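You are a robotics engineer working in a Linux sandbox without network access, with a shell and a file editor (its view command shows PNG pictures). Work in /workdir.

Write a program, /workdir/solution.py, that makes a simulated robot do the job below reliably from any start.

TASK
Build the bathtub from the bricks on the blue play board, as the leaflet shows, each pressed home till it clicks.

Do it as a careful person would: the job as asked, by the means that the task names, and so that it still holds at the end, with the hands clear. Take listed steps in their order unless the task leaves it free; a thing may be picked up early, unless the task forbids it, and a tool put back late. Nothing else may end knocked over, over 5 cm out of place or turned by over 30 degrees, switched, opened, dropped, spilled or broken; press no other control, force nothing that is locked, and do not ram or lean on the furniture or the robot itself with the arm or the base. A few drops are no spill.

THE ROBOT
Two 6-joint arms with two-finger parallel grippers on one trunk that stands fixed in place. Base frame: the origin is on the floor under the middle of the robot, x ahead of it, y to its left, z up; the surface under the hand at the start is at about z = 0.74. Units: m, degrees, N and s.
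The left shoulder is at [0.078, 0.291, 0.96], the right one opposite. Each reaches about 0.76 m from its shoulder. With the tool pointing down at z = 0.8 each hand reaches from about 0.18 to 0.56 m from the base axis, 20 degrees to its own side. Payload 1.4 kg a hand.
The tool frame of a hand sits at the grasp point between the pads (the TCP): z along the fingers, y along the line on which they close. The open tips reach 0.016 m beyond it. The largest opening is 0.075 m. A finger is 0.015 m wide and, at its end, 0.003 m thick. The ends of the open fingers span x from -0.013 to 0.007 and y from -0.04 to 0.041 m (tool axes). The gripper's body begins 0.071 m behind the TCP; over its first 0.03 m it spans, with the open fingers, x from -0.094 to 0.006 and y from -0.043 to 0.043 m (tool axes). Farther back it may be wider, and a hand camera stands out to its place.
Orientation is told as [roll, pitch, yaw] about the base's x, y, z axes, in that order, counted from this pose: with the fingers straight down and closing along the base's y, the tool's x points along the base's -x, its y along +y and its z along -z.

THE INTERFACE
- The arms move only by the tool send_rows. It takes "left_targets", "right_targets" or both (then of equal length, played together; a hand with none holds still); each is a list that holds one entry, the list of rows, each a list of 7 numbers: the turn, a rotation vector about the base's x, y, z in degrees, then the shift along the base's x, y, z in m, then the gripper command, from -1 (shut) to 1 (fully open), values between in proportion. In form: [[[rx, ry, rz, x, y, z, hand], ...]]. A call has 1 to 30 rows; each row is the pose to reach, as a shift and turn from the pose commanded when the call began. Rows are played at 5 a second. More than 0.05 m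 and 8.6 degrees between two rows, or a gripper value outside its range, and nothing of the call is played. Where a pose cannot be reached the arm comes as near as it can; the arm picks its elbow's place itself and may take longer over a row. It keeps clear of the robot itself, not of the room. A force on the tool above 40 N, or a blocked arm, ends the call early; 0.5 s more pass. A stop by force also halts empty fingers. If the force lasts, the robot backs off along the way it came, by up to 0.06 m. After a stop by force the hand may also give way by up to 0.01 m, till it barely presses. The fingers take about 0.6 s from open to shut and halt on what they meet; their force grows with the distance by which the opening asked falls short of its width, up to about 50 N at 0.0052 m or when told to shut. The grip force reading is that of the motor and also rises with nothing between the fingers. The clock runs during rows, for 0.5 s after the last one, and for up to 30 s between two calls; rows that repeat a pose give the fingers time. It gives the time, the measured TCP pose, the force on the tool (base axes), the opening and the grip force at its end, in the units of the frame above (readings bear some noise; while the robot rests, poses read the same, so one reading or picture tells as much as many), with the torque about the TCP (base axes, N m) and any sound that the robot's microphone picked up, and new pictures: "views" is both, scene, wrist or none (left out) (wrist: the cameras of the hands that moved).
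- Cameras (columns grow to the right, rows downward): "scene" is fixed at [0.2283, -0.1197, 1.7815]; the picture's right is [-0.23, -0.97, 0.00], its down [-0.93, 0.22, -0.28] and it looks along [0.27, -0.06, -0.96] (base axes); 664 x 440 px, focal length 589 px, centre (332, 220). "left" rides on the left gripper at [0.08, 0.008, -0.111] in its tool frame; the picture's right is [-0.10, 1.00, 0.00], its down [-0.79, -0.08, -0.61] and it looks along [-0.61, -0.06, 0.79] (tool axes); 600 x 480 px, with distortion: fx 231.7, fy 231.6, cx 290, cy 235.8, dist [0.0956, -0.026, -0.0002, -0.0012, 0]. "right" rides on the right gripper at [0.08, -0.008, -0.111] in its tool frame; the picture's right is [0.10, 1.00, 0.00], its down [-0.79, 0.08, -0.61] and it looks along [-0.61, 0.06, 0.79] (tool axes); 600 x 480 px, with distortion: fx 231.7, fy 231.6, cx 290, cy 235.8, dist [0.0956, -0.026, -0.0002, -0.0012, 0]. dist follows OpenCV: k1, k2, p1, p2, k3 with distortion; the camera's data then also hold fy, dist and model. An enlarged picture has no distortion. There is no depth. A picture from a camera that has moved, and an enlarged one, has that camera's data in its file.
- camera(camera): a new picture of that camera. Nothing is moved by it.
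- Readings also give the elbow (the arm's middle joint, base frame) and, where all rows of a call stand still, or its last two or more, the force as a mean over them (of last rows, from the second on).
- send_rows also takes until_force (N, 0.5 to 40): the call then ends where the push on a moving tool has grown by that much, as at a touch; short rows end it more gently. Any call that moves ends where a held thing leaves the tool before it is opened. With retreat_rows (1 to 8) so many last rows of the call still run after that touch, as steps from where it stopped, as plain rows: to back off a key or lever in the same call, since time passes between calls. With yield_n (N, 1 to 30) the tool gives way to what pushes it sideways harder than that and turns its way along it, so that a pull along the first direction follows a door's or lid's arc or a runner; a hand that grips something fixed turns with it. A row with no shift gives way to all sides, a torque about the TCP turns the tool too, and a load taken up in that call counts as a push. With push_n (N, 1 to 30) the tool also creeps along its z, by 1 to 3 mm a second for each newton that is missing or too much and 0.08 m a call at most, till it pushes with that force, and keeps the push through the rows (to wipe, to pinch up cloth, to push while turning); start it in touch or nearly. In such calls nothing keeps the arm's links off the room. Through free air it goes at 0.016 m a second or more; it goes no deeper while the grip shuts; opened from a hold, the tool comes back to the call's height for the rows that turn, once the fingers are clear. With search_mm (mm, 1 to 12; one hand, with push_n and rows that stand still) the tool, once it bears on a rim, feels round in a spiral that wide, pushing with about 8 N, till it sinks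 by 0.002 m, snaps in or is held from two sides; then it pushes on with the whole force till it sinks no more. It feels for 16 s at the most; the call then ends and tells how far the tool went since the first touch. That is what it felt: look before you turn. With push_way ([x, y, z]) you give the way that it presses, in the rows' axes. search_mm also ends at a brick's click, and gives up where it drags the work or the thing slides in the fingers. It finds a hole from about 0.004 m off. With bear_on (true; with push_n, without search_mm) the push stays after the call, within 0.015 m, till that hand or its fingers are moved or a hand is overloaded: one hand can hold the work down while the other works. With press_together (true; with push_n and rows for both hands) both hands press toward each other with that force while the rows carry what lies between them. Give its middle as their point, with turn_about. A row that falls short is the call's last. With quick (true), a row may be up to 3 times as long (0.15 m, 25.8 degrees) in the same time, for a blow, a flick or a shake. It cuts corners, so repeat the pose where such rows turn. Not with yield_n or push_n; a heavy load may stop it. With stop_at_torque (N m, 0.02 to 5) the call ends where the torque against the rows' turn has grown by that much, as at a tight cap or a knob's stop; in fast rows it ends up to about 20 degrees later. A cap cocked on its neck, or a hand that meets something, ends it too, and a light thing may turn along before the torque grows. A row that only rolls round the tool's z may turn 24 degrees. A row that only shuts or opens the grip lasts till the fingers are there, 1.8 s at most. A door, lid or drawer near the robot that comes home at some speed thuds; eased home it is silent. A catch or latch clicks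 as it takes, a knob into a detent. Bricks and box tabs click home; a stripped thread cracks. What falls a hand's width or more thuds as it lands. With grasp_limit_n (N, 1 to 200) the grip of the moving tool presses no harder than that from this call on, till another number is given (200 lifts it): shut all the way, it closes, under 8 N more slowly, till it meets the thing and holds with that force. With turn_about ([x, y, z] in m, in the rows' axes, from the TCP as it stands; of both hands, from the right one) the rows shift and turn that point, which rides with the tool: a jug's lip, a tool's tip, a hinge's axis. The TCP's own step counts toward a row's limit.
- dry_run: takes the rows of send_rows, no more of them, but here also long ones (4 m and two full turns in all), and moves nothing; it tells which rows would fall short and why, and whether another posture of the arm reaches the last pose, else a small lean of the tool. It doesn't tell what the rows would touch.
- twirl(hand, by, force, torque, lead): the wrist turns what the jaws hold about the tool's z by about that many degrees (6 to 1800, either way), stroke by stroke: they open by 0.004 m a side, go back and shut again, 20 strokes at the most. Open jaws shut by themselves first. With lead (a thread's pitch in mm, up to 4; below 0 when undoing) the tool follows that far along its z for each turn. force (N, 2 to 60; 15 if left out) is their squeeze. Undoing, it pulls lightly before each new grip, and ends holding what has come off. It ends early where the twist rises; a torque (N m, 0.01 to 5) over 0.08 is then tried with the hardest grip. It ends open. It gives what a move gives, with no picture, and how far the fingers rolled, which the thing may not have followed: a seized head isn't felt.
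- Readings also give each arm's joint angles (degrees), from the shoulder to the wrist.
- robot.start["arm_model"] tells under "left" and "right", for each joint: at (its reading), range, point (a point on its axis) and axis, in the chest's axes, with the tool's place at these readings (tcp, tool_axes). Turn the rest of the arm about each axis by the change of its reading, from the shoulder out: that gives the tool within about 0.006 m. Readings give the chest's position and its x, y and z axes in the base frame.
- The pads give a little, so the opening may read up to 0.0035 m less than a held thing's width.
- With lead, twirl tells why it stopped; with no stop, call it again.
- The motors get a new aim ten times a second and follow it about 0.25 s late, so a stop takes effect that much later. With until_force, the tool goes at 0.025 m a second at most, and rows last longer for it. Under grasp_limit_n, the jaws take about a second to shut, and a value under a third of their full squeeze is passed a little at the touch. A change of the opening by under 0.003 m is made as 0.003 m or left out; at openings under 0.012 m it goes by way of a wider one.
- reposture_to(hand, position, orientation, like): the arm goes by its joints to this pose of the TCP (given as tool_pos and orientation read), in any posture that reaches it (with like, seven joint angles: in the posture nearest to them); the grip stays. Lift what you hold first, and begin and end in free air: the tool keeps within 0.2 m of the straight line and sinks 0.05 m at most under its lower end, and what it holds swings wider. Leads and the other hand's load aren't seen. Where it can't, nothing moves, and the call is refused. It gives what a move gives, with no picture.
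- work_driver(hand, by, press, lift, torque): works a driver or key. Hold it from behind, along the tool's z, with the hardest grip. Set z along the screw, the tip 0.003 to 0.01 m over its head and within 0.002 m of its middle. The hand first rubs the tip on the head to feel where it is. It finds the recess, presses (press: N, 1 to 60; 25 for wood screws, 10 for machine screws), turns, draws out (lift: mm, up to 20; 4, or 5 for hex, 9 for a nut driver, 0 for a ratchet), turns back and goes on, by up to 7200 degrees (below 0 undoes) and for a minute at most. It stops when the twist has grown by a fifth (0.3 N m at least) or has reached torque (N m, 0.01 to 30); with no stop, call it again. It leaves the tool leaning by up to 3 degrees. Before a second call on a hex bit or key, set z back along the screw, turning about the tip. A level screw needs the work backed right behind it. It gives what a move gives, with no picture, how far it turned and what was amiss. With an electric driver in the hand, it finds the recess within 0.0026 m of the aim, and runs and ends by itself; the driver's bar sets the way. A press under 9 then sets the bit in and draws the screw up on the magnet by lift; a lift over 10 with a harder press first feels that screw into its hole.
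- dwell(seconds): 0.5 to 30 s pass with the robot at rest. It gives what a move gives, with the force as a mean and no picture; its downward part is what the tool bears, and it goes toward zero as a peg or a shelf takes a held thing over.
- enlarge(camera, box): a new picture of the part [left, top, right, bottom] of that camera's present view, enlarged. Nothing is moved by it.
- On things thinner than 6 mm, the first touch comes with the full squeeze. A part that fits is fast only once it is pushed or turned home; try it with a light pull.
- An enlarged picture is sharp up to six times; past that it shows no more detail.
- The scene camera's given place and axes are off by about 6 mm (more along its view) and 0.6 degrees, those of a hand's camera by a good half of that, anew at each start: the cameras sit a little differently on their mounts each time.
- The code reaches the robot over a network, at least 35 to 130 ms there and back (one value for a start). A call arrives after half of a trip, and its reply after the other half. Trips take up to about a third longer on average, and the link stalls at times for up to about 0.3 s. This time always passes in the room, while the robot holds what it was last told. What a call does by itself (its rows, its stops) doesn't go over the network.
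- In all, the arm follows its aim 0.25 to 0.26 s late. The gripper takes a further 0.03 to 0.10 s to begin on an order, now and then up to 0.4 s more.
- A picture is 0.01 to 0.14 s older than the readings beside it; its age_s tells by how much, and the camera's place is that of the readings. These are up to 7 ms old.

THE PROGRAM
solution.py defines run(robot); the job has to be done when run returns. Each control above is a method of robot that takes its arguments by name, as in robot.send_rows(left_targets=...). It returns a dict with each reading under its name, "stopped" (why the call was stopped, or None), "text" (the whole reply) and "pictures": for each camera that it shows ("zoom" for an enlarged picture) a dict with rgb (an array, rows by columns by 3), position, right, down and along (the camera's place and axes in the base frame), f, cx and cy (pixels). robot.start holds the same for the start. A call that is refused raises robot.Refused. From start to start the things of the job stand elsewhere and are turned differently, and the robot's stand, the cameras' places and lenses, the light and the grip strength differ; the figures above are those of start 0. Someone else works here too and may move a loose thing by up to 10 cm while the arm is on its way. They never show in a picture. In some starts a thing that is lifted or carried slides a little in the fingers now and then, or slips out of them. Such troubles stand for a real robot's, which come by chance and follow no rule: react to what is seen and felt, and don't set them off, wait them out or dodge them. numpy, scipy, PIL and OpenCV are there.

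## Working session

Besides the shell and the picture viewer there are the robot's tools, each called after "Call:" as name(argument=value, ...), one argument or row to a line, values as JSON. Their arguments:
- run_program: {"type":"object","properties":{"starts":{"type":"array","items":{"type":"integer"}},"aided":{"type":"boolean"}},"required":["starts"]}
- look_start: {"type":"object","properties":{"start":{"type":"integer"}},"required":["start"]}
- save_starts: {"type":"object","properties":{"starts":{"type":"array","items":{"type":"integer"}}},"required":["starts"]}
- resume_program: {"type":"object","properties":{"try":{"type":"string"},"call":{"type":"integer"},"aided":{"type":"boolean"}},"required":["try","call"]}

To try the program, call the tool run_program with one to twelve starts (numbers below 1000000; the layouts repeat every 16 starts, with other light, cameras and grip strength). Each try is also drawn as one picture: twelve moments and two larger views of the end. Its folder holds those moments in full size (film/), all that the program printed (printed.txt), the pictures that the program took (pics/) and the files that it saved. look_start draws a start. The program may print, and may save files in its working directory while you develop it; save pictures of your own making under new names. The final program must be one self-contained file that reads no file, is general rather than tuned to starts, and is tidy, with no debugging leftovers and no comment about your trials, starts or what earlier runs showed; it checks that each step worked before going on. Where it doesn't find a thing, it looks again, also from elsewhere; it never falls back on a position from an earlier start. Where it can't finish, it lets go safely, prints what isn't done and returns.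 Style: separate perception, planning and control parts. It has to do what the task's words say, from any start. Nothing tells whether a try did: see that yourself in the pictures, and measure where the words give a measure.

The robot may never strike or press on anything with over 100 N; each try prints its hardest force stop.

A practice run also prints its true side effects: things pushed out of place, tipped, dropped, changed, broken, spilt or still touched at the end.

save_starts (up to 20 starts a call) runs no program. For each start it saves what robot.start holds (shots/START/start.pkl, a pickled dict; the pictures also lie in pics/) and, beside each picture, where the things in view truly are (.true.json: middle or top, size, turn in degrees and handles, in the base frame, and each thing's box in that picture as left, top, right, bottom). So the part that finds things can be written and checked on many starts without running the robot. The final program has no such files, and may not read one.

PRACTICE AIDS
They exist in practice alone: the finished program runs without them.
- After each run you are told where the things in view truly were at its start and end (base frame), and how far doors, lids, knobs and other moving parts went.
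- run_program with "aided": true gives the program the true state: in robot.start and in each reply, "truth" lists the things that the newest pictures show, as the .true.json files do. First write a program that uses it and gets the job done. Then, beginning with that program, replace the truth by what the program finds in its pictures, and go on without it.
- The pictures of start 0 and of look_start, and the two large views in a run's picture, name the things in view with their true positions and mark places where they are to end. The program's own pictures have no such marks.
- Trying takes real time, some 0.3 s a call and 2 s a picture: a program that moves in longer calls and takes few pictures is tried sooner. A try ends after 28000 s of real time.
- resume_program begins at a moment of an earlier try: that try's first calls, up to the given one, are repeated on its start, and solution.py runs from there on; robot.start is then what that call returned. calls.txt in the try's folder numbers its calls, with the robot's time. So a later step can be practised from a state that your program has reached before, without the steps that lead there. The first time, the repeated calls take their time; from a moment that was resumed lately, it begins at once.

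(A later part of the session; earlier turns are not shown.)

View /tmp/m1.jpg

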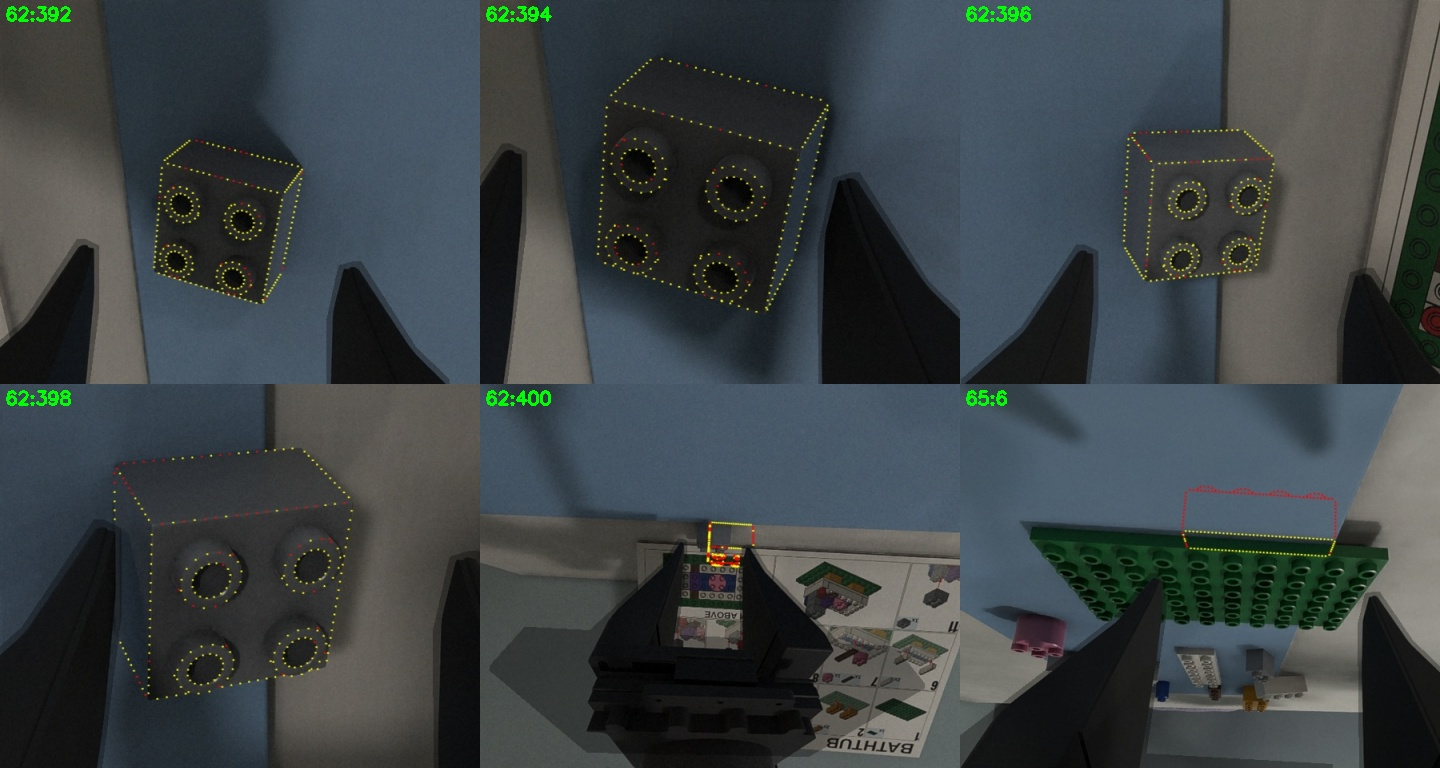

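View /tmp/m.jpg

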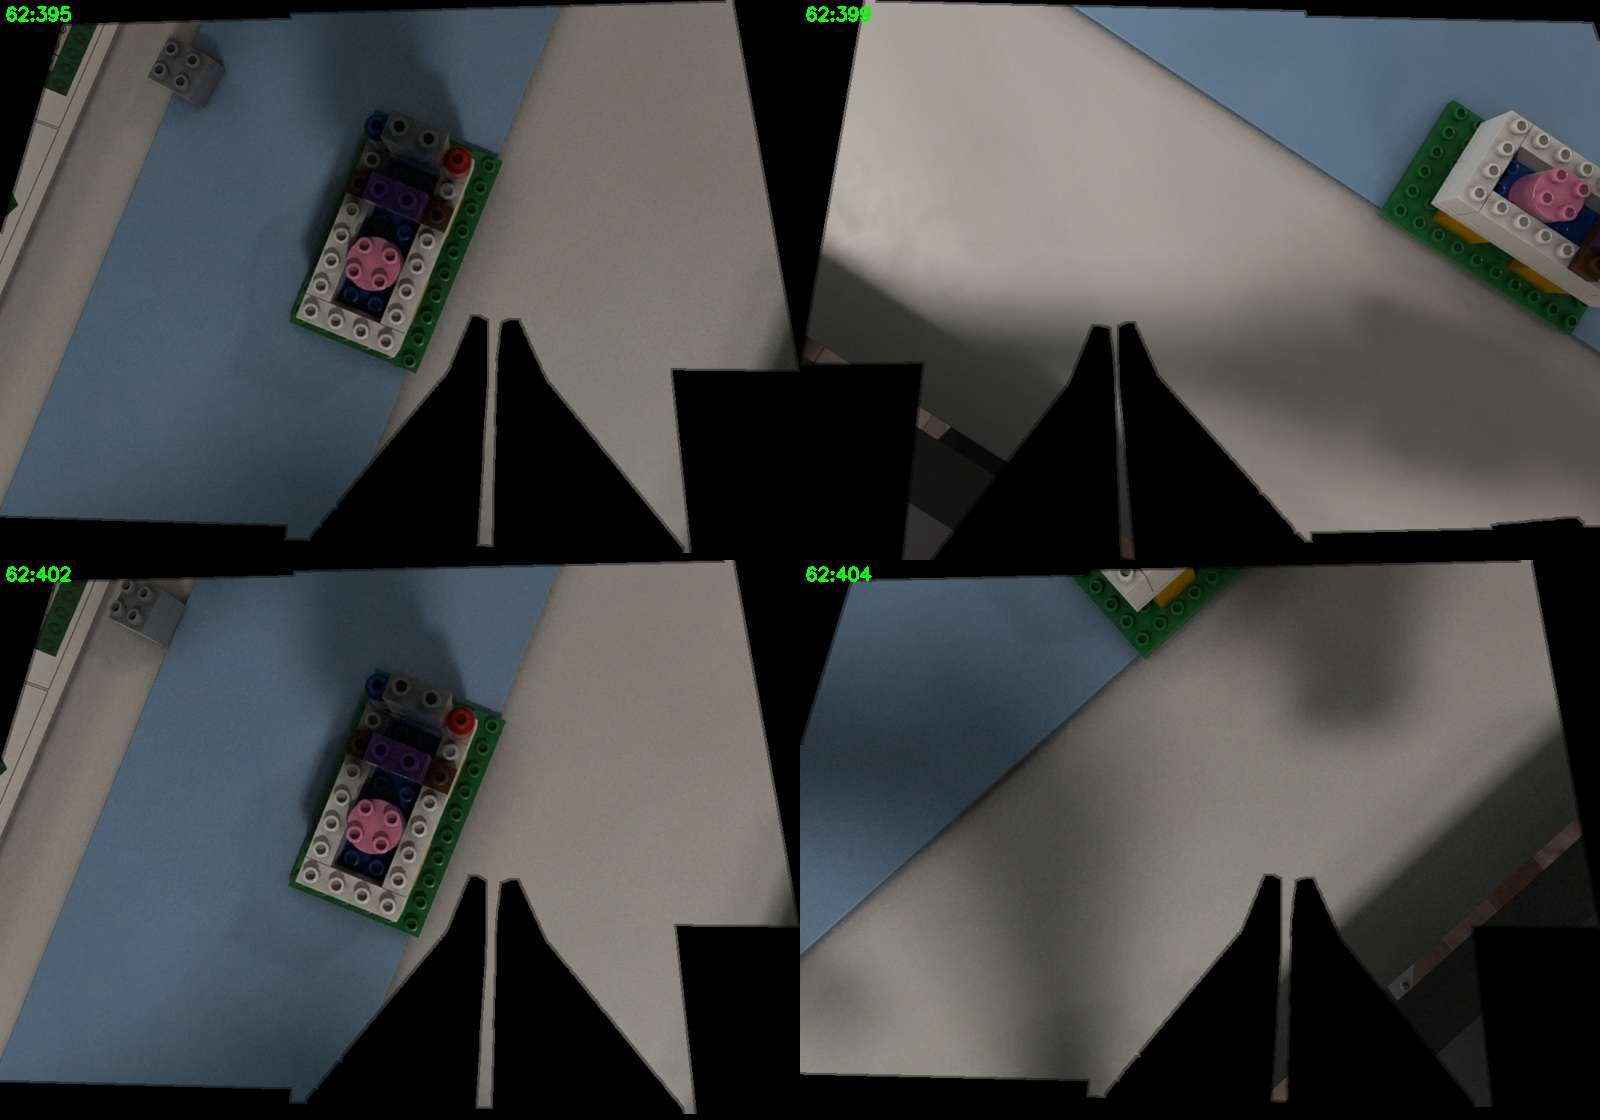

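```bash
cd /workdir/dev; wc -l *.py; cat g4_plan.py
```

```text
    93 g0_geom.py
   102 g0b_bricks.py
   394 g1_vision.py
    97 g2_kin.py
   594 g3_survey.py
   517 g4_plan.py
   231 g5_arm.py
   486 g6_build.py
    22 kin0.py
    15 mont.py
    14 plot.py
     8 rec.py
    44 replay.py
    27 util.py
    21 x_arm0.py
    43 x_arm1.py
   594 x_base.py
    49 x_dev.py
    88 x_tail.py
  3439 total


def straight(start, goal, pace):
    """Poses on the straight way to the goal, at most pace millimetres apart."""
    step = difference(goal, start)
    count = int(max(norm(step[:3]), 5 * norm(step[3:])) / pace) + 1
    return [blend(start, goal, (i + 1) / count) for i in range(count)]


def swing(arm, start, goal):
    """Joint angles from start to goal, easing in and out."""
    step = difference(arm.pose_at(goal), arm.pose_at(start))
    count = int(max(norm(step[:3]) / 32, norm(step[3:]) / 5.5, np.abs(goal - start).max() / 7)) + 2
    shares = np.arange(1, count + 1) / count
    return [start + (goal - start) * (0.6 * share + 0.2 * (1 - np.cos(np.pi * share))) for share in shares]


LOOKOUTS = {"left": (-14, -36), "right": (20, -4, -28)}


def lookout(arm, bearing, distance):
    """A pose high over the table from which the hand's camera looks nearly straight down."""
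    side = 90 if arm.side == "right" else -90
    return shift(*arm.kinematics.foot) @ spin(Z, bearing) @ pose(
        turn(side * Z) @ turn(22 * Y) @ POINTING_DOWN, (distance, 0, TABLE + 215))


def lookout_over(arms, point):
    """The arm and the pose that give the best view of a point."""
    right, left = arms
    arm = right if norm(point[:2] - right.kinematics.foot) < 600 else left
    way = point[:2] - arm.kinematics.foot
    return arm, lookout(arm, heading(way) + (13 if arm is right else -13), np.clip(norm(way) - 60, 300, 385))


def lookouts(arms, offset, distance):
    """Arms and poses whose views cover the board."""
    return [(arm, lookout(arm, bearing + offset, distance)) for arm in arms[::-1] for bearing in LOOKOUTS[arm.side]]


def resting(arm):
    """A pose out of the other arm's way."""
    return shift(*arm.kinematics.foot) @ spin(Z, -25 if arm.side == "right" else 20) @ pose(
        POINTING_DOWN, (270, 0, TABLE + 190))


def pad_points(heights, spacing):
    """Points (x, z) spread over a finger's inner face, and the finger's thickness there."""
    points = []
    for z in heights:
        back = finger_back(z)
        thickness = np.interp(z, *np.array([FINGER_ROOT, FINGER_KINK, FINGER_TIP_OUTER]).T[:0:-1])
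        points += [(x, thickness, z) for x in np.linspace(back, 6.2, int((6.2 - back) / spacing) + 2)]
    return np.array(points)


PAD = pad_points(np.arange(TIP, -8, -0.75), 0.75) * [1, 0, 1]
FINGER = np.vstack([pad_points((16, 13, 10, 6, 2), 4), pad_points((-4, -11, -18, -26, -38, -50, -62), 9)])
HOUSING = np.array([*product(np.linspace(-92, 4, 7), np.linspace(-48, 48, 7), [-73]),
                    *product((66, 80, 94), (-20, 0, 20), (-97, -125)),
                    *product((-45, 0, 40), (-40, 0, 40), [-125])])


def gripper_points(opening):
    """Points on the gripper's skin in the tool's frame, and the extra room that each one needs."""
    fingers = np.vstack([on_finger(FINGER * [1, face, 1], opening, side) for face in (0, 1) for side in (-1, 1)])
    points = np.vstack([fingers, HOUSING])
    return points, np.clip(-points[:, 2] / 12, 0, 7)


@dataclass
class Scene:
    """What is known of the table: the board, the loose bricks, and the base with what is built on it."""

    board: Board = None
    loose: list = field(default_factory=list)
    tub: Part = None
    built: int = 0

    @property
    def parts(self):
        return self.loose + [self.tub] * (self.tub is not None)

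    def without(self, part):
        return replace(self, loose=[p for p in self.loose if p is not part], tub=None if self.tub is part else self.tub)

    def known(self, kind):
        return [part for part in self.parts if part.kind == kind and not part.lost]

    @property
    def needed(self):
        return [BASE] + [step.kind for step in LEAFLET[self.built:]]

    @property
    def missing(self):
        """The kinds of which fewer are known than the rest of the leaflet needs."""
        return [kind for kind in KINDS if len(self.known(kind)) < self.needed.count(kind)]

    def add_brick(self):
        self.built += 1
        self.tub.model = tub_model(self.built)

    def relocate(self, part, place):
        """Give a part its newly seen place. A small shift holds for all that were surveyed in the same view."""
        moved = replace(part, place=place).middle - part.middle
        for other in self.without(part).loose:
            if other.view is part.view is not None and part is not self.tub and norm(moved) < 14:
                other.place = shift(*moved[:2]) @ other.place
        part.place, part.lost = place, False

    def take_in(self, views):
        """Take in top views with their upright parts, and search them for toppled bricks that are still missing."""
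        for view, parts in views:
            self.merge(view, [grounded(view, part, self.board) for part in parts])
        for view, _ in views:
            for kind in self.missing:
                if kind != BASE:
                    others = [part for part in self.parts if not part.lost]
                    self.merge(view, find_toppled(view, kind, others, self.board))

    def merge(self, view, seen):
        """Replace what was known of the area that a view covers by what is seen there."""
        back = inverse(view.camera)
        kept = []
        for part in self.parts:
            if part.fresh or not view.usable(view.project(apply(back @ part.place, part.kind.corners)), 12).all():
                kept.append(part)
            elif not any(part.kind == other.kind and part.overlaps(other) for other in seen):
                kept += find_again(view, part)
        needed, self.loose, self.tub = self.needed, [], None
        for part in without_doubles(kept + seen):
            if part.kind in needed:
                needed.remove(part.kind)
                if part.kind == BASE:
                    self.tub = part
                else:
                    self.loose.append(part)

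    def gap(self, points, room=0.0):
        """The least distance of the points from any part, less the room that they need."""
        least, room = 40.0, np.broadcast_to(room, len(points))
        for part in self.parts:
            local = apply(inverse(part.place), points)
            near = ((local > part.model.low - least) & (local < part.model.high + least)).all(1)
            if near.any():
                least = min(least, (part.model.distance(local[near]) - room[near]).min())
        return least

    def admits(self, tool, opening, gap, caution=1.0):
        """Whether the gripper is clear of the parts, of the ground and of what stands behind the board."""
        points, room = gripper_points(opening)
        points = apply(tool, points)
        behind = points[:, 0] - np.polyval(self.board.back, points[:, 1]) - 0.2 * (points[:, 2] - TABLE)
        above = points[:, 2] - caution * room - self.board.ground(points - [3, 0, 0])
        return behind.max() < 28 and above.min() > -1.5 and self.gap(points, room) >= gap


@dataclass(frozen=True, eq=False)
class Grasp:
    """The tool's pose in a brick's frame before and after the fingers shut, and how wide they are."""

    hold: np.ndarray
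    shut: np.ndarray
    width: float
    opening: float
    by_studs: bool
    lands: bool
    cost: float


def grips(kind, up, closing):
    """Ways to pinch a brick along one of its axes: (width, offset, tip height, by the studs, cost)."""
    size, height = 2 * abs(kind.half @ closing), 2 * abs(kind.half @ up)
    if size < 66 and not (closing[2] and kind.round):
        heights = (0.0,) if height < 10 else (9.0, 13.0, 4.0) if up[2] > 0 else (2.5,)
        yield from ((size, 0.0, tip, False, i + 4 * (size > 60)) for i, tip in enumerate(heights))
    count = round(size / PITCH)
    if not closing[2] and up[2] >= 0 and (count > 4 or count > 2 and kind.height == PLATE):
        for start, span in product(range(1, count), (4, 2, 1)):
            if start + span < count and (span > 1 or count == 3):
                offset = (start + span / 2 - count / 2) * PITCH
                yield ((span - 1) * PITCH + 2 * STUD_RADIUS, offset, kind.height if up[2] else 2.0, True,
                       10 + 2 * (span < 4) + 0.3 * abs(offset))


@cache
def grasps(kind, up, leaning):
    """Grasps of a brick whose own axis up points upward, the best first; leaning allows a slanted tool."""
    up, result = np.array(up), []
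    middle, height = kind.height / 2 * Z, 2 * abs(kind.half @ up)
    ground = middle @ up - height / 2 - STUD_HEIGHT * (up[2] < 0)
    spread = range(0, 360, 15) if kind.round and up[2] and leaning else range(0, 360, 90)
    for closing in (turn(up * angle) @ np.roll(np.abs(up), 1) for angle in spread):
        along, square = np.cross(up, closing), closing.round() if not kind.round or not up[2] else X
        if up[2] <= 0 and square[2]:
            continue
        length = abs(kind.half @ np.cross(up, square))
        for width, offset, tip, by_studs, price in grips(kind, up, square):
            rolls = (0, -8, 8, -15, 15, -22, 22) if leaning and up[2] > 0 and height > 10 and not by_studs else (0,)
            for pitch, roll in product(range(-40, 36, 5) if leaning else (0,), rolls):
                axes = np.c_[along, closing, -up] @ turn(pitch * Y) @ turn(roll * X)
                pad = PAD @ axes.T
                depth = pad @ up - (pad @ up).min()
                touching = pad[depth < (STUD_HEIGHT if by_studs and up[2] else min(height - tip, 12))]
                slant = np.radians(abs(roll))
                opening = width + 3.7 if by_studs else min(WIDEST, width + 12 + height * np.sin(slant))
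                rise = ground + tip - (pad @ up).min() + opening / 2 * np.sin(slant)
                if by_studs and not up[2]:
                    shifts = [(kind.height - middle[2] - touching[:, 2].min()) * along[2] + (touching @ along).mean()]
                elif by_studs:
                    rows = np.unique((kind.studs @ along).round())
                    shifts = list(rows) if abs(pitch) > 5 or len(rows) == 1 else list(rows[1:] - PITCH / 2)
                else:
                    shifts = [s for s in (0, -4.2, 4.2, -14, 14, -24, 24, -36, 36) if abs(s) < length - 2]
                for slip in shifts:
                    position = (middle - up * (middle @ up) + offset * closing + rise * up
                                + (slip - (touching @ along).mean()) * along)
                    cost = price + 0.5 * abs(pitch) + 1.2 * abs(roll) + 0.4 * abs(slip)
                    upright = pose(axes @ turn(-roll * X), position)
                    hold = pose(axes, position + (upright[:3, 2] - axes[:, 2]) @ closing * closing * (TIP - 6))
                    result.append(Grasp(hold, upright, width, opening, by_studs,
                                        tip == 0 or by_studs and up[2] > 0, cost))
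    return sorted(result, key=lambda grasp: grasp.cost)


@cache
def tub_grasps(built):
    """Grasps of a base with bricks on it: by the studs along its rim."""
    upper, clear = Scene(tub=Part(BASE, pose(), Model(tub_model(built).members[1:]))), []
    for grasp in grasps(BASE, tuple(Z), True):
        if (np.abs(grasp.hold[:2, 3]) > BASE.half[:2] - 13).any():
            points, room = gripper_points(grasp.opening)
            clear += [grasp] * bool(upper.gap(apply(grasp.hold, points), room) > 1)
    return clear


def backed_off(tool, distance):
    return tool @ shift(0, 0, -distance)


def workable(arm, scene, tool, opening, gap, reserve=4, caution=1.0):
    """Whether the arm can come to this pose along the tool's axis and lift something from it."""
    return (all(arm.margin(p) > reserve for p in (tool, shift(0, 0, 14) @ tool, backed_off(tool, 40)))
            and all(scene.admits(backed_off(tool, distance), opening, gap, caution) for distance in (0, 12, 26, 40)))


def neighbours(scene, part, grasp):
    """The parts that the gripper comes close to when it takes a part."""
    points = apply(part.place @ grasp.hold, gripper_points(grasp.opening)[0])
    return [other for other in scene.without(part).parts if not other.lost and Scene(loose=[other]).gap(points) < 20]


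def widest_opening(arm, scene, part, grasp):
    """How far to open the fingers around a part; None if the grasp does not suit the part's place."""
    tool, options = part.place @ grasp.hold, [(grasp.opening, 0.5)]
    if not grasp.by_studs and grasp.opening < grasp.width + 13:
        options = [(min(grasp.width + extra, WIDEST), 5) for extra in (24, 17)] + options
    return first(opening for opening, gap in options if workable(arm, scene.without(part), tool, opening, gap, 0.5))


def turned(kind):
    """The turns about its upright that leave a brick as it was."""
    return [spin(Z, angle) for angle in range(0, 360, max(kind.symmetry, 15))]


def release_opening(grasp):
    return grasp.opening if grasp.by_studs else grasp.width + 3.5


@cache
def building_grasps(step):
    """Grasps, in the frame of the step's place, that leave the fingers room among the bricks set before."""
    options = []
    for grasp in grasps(step.kind, tuple(Z), False):
        tool, gap = step.place @ grasp.hold, finger_room(step, grasp.hold, grasp)
        if gap > 1.0:
            options.append((grasp.cost + angle_between(tool[:3, 0], -Y) / 12 + 3 * max(0, 2.5 - gap), grasp))
    options.sort(key=lambda option: option[0])
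    return [grasp for cost, grasp in options if cost < options[0][0] + 6]


def finger_room(step, hold, grasp):
    """How near the fingers come to the bricks set before, when they hold a brick like this."""
    built = Scene(tub=Part(BASE, pose(), tub_model(LEAFLET.index(step))))
    return min(built.gap(apply(step.place @ hold, gripper_points(opening)[0]))
               for opening in (grasp.width - 1, release_opening(grasp)))


@cache
def tamping_poses(step, built):
    """Poses in the base's frame in which the shut fingertips rest on a step's brick, right over its footing."""
    tub, studs = Scene(tub=Part(BASE, pose(), tub_model(built))), footing(step)
    top = step.place @ shift(*studs.mean(0) + (step.kind.height + STUD_HEIGHT) * Z)
    yaws = [yaw for yaw in range(0, 360, 90) if np.ptp(studs @ turn(yaw * Z), axis=0) @ (X - Y) > -1]
    for offset, roll in ((1.5, 0), (-1.5, 0), (1.5, 10), (1.5, -10)):
        poses = [top @ pose(turn(yaw * Z) @ POINTING_DOWN @ turn(roll * X)) @ shift(offset, 0, -TIP) for yaw in yaws]
        poses = [tool for tool in poses if tub.gap(apply(backed_off(tool, 4), gripper_points(0)[0])) > 2.5]
        if poses:
            break
    return poses


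def plan_tamping(arm, scene, step):
    """The handiest of these poses that the arm reaches, or None."""
    poses = [tool for tool in tamping_poses(step, max(scene.built, LEAFLET.index(step) + 1))
             if min(arm.margin(backed_off(scene.tub.place @ tool, distance)) for distance in (0, 25)) > 0.5]
    return min(poses, key=lambda tool: angle_between(tool[:3, 0], -Y), default=None)


def attitudes(part, grasp, righting):
    """Orientations in which to set a held part down: as it lay, or a quarter turn nearer to upright."""
    up = up_axis(part.place)
    if up[2] > 0 or not righting:
        return [turn_onto(up, Z) if up[2] >= 0 else turn(180 * X)]
    closing, tool = grasp.shut[:3, 1], grasp.shut[:3, 2]
    new_up = -unit(tool - up * (tool @ up))
    if abs(tool @ up) > 0.85 or new_up[2] < 0.9 and up[2] == 0:
        return []
    axes = np.array([closing, np.cross(new_up, closing), new_up])
    return [axes @ turn(unit(np.cross(up, new_up)) * lean) for lean in (10, 15, 20)]


def plan_set_down(arm, scene, part, grasp, spots, righting=True):
    """A pose over one of the spots in which the arm can set the held part down, well clear of the others."""
    others, is_base = scene.without(part), part.kind == BASE
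    body = np.vstack([part.model.edges[::6, :3], part.model.corners])
    yaws = range(0, 360, 20) if not is_base else (-90,) if scene.built else (-90, 90)
    spots = [spot for spot in spots if norm(spot[:2] - arm.kinematics.foot) < 600]
    for spot, attitude in product(spots, attitudes(part, grasp, righting)):
        places = [set_on(pose(turn(yaw * Z) @ attitude), part.kind, spot) for yaw in yaws]
        places = [place for place in places if arm.kinematics.within_reach(place @ grasp.shut)]
        for place in sorted(places, key=lambda p: abs(arm.angles_for(p @ grasp.shut)[5]))[:4]:
            points = apply(place, body)
            flat = all((scene.board.ground(points + sway * X) == spot[2]).all() for sway in (-12, 12))
            if (flat or is_base) and others.gap(points) > (8 if is_base else 24) \
                    and workable(arm, others, place @ grasp.shut, grasp.opening, 8, caution=2.8):
                return place
    return None


def spots_along(board, distances, near):
    """Spots in rows at these distances behind the board's front edge, the nearest first."""
    spots = [np.array([np.polyval(board.front, y) + distance, y, BOARD if distance > 0 else TABLE])
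             for y in np.arange(*board.ends, 25) for distance in distances]
    return sorted(spots, key=lambda spot: norm(spot - near))


def parking_spots(builder, board, near):
    """Spots that the building arm reaches with its tool upright, those on the table before the board first."""
    spots = spots_along(board, (-60, -110), near) + spots_along(board, (-145, 40), near)
    return [spot for spot in spots if 250 < norm(spot[:2] - builder.kinematics.foot) < 430]


def reach_over(builder, site, built):
    """The building arm's least margin at the bricks that are still to be set on a tub at this pose."""
    return min(builder.margin(shift(0, 0, 15) @ site @ step.place @ building_grasps(step)[0].hold)
               for step in LEAFLET[built:])


def in_the_way(scene, site, gap=16):
    there = Scene(tub=Part(BASE, site, model_of(BASE)))
    return [part for part in scene.loose if there.gap(apply(part.place, part.model.edges[::4, :3])) < gap]


@dataclass
class Move:
    """An arm takes a part, seen as lying at start, and sets it down at goal or, with no goal, builds it in."""

    arm: object
    part: Part
    grasp: Grasp
    start: np.ndarray
    goal: np.ndarray = None


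class Planner:
    """Chooses the next move. The first arm builds; the other one fetches what lies out of its reach."""

    def __init__(self, arms, scene):
        self.arms, self.builder, self.scene = arms, arms[0], scene
        self.failures, self.sitings = Counter(), Counter()

    def next_move(self):
        scene, step = self.scene, LEAFLET[self.scene.built]
        if not self.is_well_placed(scene.tub):
            move = first(map(self.siting, self.sites()[:4]))
            if move is not None or scene.built == 0:
                return move
        bricks = sorted(scene.known(step.kind), key=lambda part: norm(part.middle - scene.tub.middle))
        return first(chain((self.parking(part, scene.tub.place) for part in self.shadowed()),
                           (self.direct(part, step) for part in bricks),
                           (self.parking(part, scene.tub.place) for part in bricks),
                           (self.freeing(part, scene.tub.place) for part in bricks)))

    def is_well_placed(self, tub):
        """Whether the base lies flat on the board, and the building arm reaches all of it with its tool upright."""
        board, built = self.scene.board, self.scene.built
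        reach = reach_over(self.builder, tub.place, built)
        footprint = apply(tub.place, BASE.corners * [1, 0.5 if built else 0.7, 1])
        flat = tub.level and (board.ground(footprint) == BOARD).all()
        if built:
            return flat and reach > 1 or self.sitings[built] >= 3
        handy = reach > 9 and tub.middle[0] < np.polyval(board.front, tub.middle[1]) + 62
        return flat and (handy or reach > 1 and self.sitings[built] > 0)

    def sites(self):
        """Poses for the base at the board's front edge, the emptiest and handiest first."""
        scene, options = self.scene, []
        for y in np.arange(scene.board.ends[0] + 90, scene.board.ends[1] - 90, 15):
            site = pose(turn(-90 * Z), (np.polyval(scene.board.front, y) + 50, y, BOARD))
            reach = reach_over(self.builder, site, 0)
            if reach > 6:
                distance = abs(y - scene.tub.middle[1]) / (40 if scene.built else 300)
                options.append((len(self.blocking(site)) - min(reach, 18) / 4 + distance, site))
        return [site for _, site in sorted(options, key=lambda option: option[0])]

    def blocking(self, site):
        """The bricks that lie at a site and, since a tub is slid there, on the way."""
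        scene = self.scene
        halfway = in_the_way(scene, blend(scene.tub.place, site, 0.5), 4) if scene.built else []
        return list(dict.fromkeys(in_the_way(scene, site) + halfway))

    def siting(self, site):
        """The next move toward having the base at this site."""
        scene, tub, blocking = self.scene, self.scene.tub, self.blocking(site)
        if blocking:
            return first(plan(part, site) for plan in (self.parking, self.freeing) for part in blocking)
        nearer = [spot for spot in spots_along(scene.board, (50, -70), site[:3, 3])
                  if not scene.built and norm(spot - site[:3, 3]) < norm(tub.middle - site[:3, 3]) - 40]
        return self.ferry(tub, [site[:3, 3]]) or self.ferry(tub, nearer) or self.freeing(tub, site)

    def shadowed(self):
        """Loose bricks that could not be picked up any more once the tub has grown beside them."""
        scene = self.scene
        for part in in_the_way(scene, scene.tub.place, 30):
            last = max(index for index, step in enumerate(LEAFLET) if step.kind == part.kind)
            later = replace(scene, loose=[part], tub=replace(scene.tub, model=tub_model(last)))
            if not part.lost and first(self.picks(later, part, True)) is None:
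                yield part

    def direct(self, part, step):
        """The move by which the building arm takes a brick and sets it."""
        arm, others = self.builder, self.scene.without(part)
        for gap, grasp in product((5, 2.5, 1.2), building_grasps(step) if part.tilt < 30 else ()):
            if self.failures[arm, grasp] < 2 and arm.margin(self.scene.tub.place @ step.place @ grasp.hold) > 0.5:
                places = [part.place @ symmetry for symmetry in turned(part.kind)]
                for place in sorted(places, key=lambda p: abs(arm.angles_for(p @ grasp.hold)[5])):
                    if workable(arm, others, place @ grasp.hold, grasp.opening, gap, 7):
                        return Move(arm, part, grasp, place)
        return None

    def parking(self, part, site):
        """A move to a parking spot away from the site; a toppled brick may need to be righted or moved first."""
        scene = replace(self.scene, loose=self.scene.loose + [Part(BASE, site, tub_model(len(LEAFLET)))])
        spots = parking_spots(self.builder, scene.board, (part.middle + site[:3, 3]) / 2)
        spots = [spot for spot in spots if norm(spot - part.middle) > 30]
        move = self.ferry(part, spots, scene)
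        if move is None and up_axis(part.place)[2] <= 0:
            move = (self.ferry(part, spots_along(scene.board, (-60, -110), part.middle)[:16], scene)
                    or self.ferry(part, spots, scene, righting=False))
        return move

    def freeing(self, part, site):
        """A move that takes a neighbour away from a part that the fingers cannot get at."""
        points = apply(part.place, part.model.edges[::4, :3])
        gaps = {other: Scene(loose=[other]).gap(points) for other in self.scene.without(part).loose if not other.lost}
        return first(self.parking(other, site) for other in sorted(gaps, key=gaps.get) if gaps[other] < 40)

    def ferry(self, part, spots, later=None, righting=True):
        """A move that brings a part to one of the spots; later is the scene that its new place has to suit."""
        for arm, grasp in self.picks(self.scene, part, righting):
            goal = plan_set_down(arm, later or self.scene, part, grasp, spots, righting)
            if goal is not None:
                return Move(arm, part, grasp, part.place, goal)
        return None

    def picks(self, scene, part, righting):
        """Ways to pick a part up at all, the best first, as (arm, grasp)."""
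        distances = {arm: norm(arm.kinematics.foot - part.middle[:2]) for arm in self.arms}
        arms = [arm for arm in sorted(distances, key=distances.get) if distances[arm] < 720]
        up = up_axis(part.place)
        options = tub_grasps(scene.built) if part is scene.tub and scene.built else grasps(part.kind, tuple(up), True)
        options = [grasp for grasp in options if up[2] > 0 or attitudes(part, grasp, righting)]
        others, offered = scene.without(part), Counter()
        for (gap, reserve), grasp, arm in product(((5, 18), (5, 5), (2, 5)), options, arms):
            tool = part.place @ grasp.hold
            if offered[arm] < 25 and not offered[arm, grasp] and self.failures[arm, grasp] < 2 \
                    and arm.kinematics.within_reach(tool) and workable(arm, others, tool, grasp.opening, gap, reserve):
                offered.update([arm, (arm, grasp)])
                yield arm, grasp


def raised(arm, tool, height):
    """The pose lifted to at least this height, and drawn in toward the arm as far as its reach asks."""
    tool = shift(0, 0, max(0.0, height - tool[2, 3])) @ tool
    inward = shift(*8 * unit(arm.kinematics.foot - tool[:2, 3]))
    for _ in range(25):
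        if arm.margin(tool) > 2:
            break
        tool = inward @ tool
    return tool


def route(arm, scene, goal, opening, load=()):
    """Joint angles that lead clear of all parts, and those that lead on over them to the goal.

    The load holds points of a held part, in the tool's frame."""
    points = np.vstack([gripper_points(opening)[0], gripper_points(0)[0], *load])
    for height in (0, *range(int(BOARD) + 60, int(BOARD) + 220, 25)):
        start, end = raised(arm, arm.pose, height), raised(arm, goal, height)
        across = swing(arm, arm.angles_for(start), arm.angles_for(end))
        swept = [apply(tool, points) for tool in (start, *map(arm.pose_at, across[1:-1]))]
        if all(p[:, 2].min() > BOARD + 10 and scene.gap(p) > 18 for p in swept):
            break
    up, down = [[arm.angles_for(p) for p in straight(a, b, 20)] * (norm(difference(a, b)) > 1)
                for a, b in ((arm.pose, start), (end, goal))]
    return up, across + down
```

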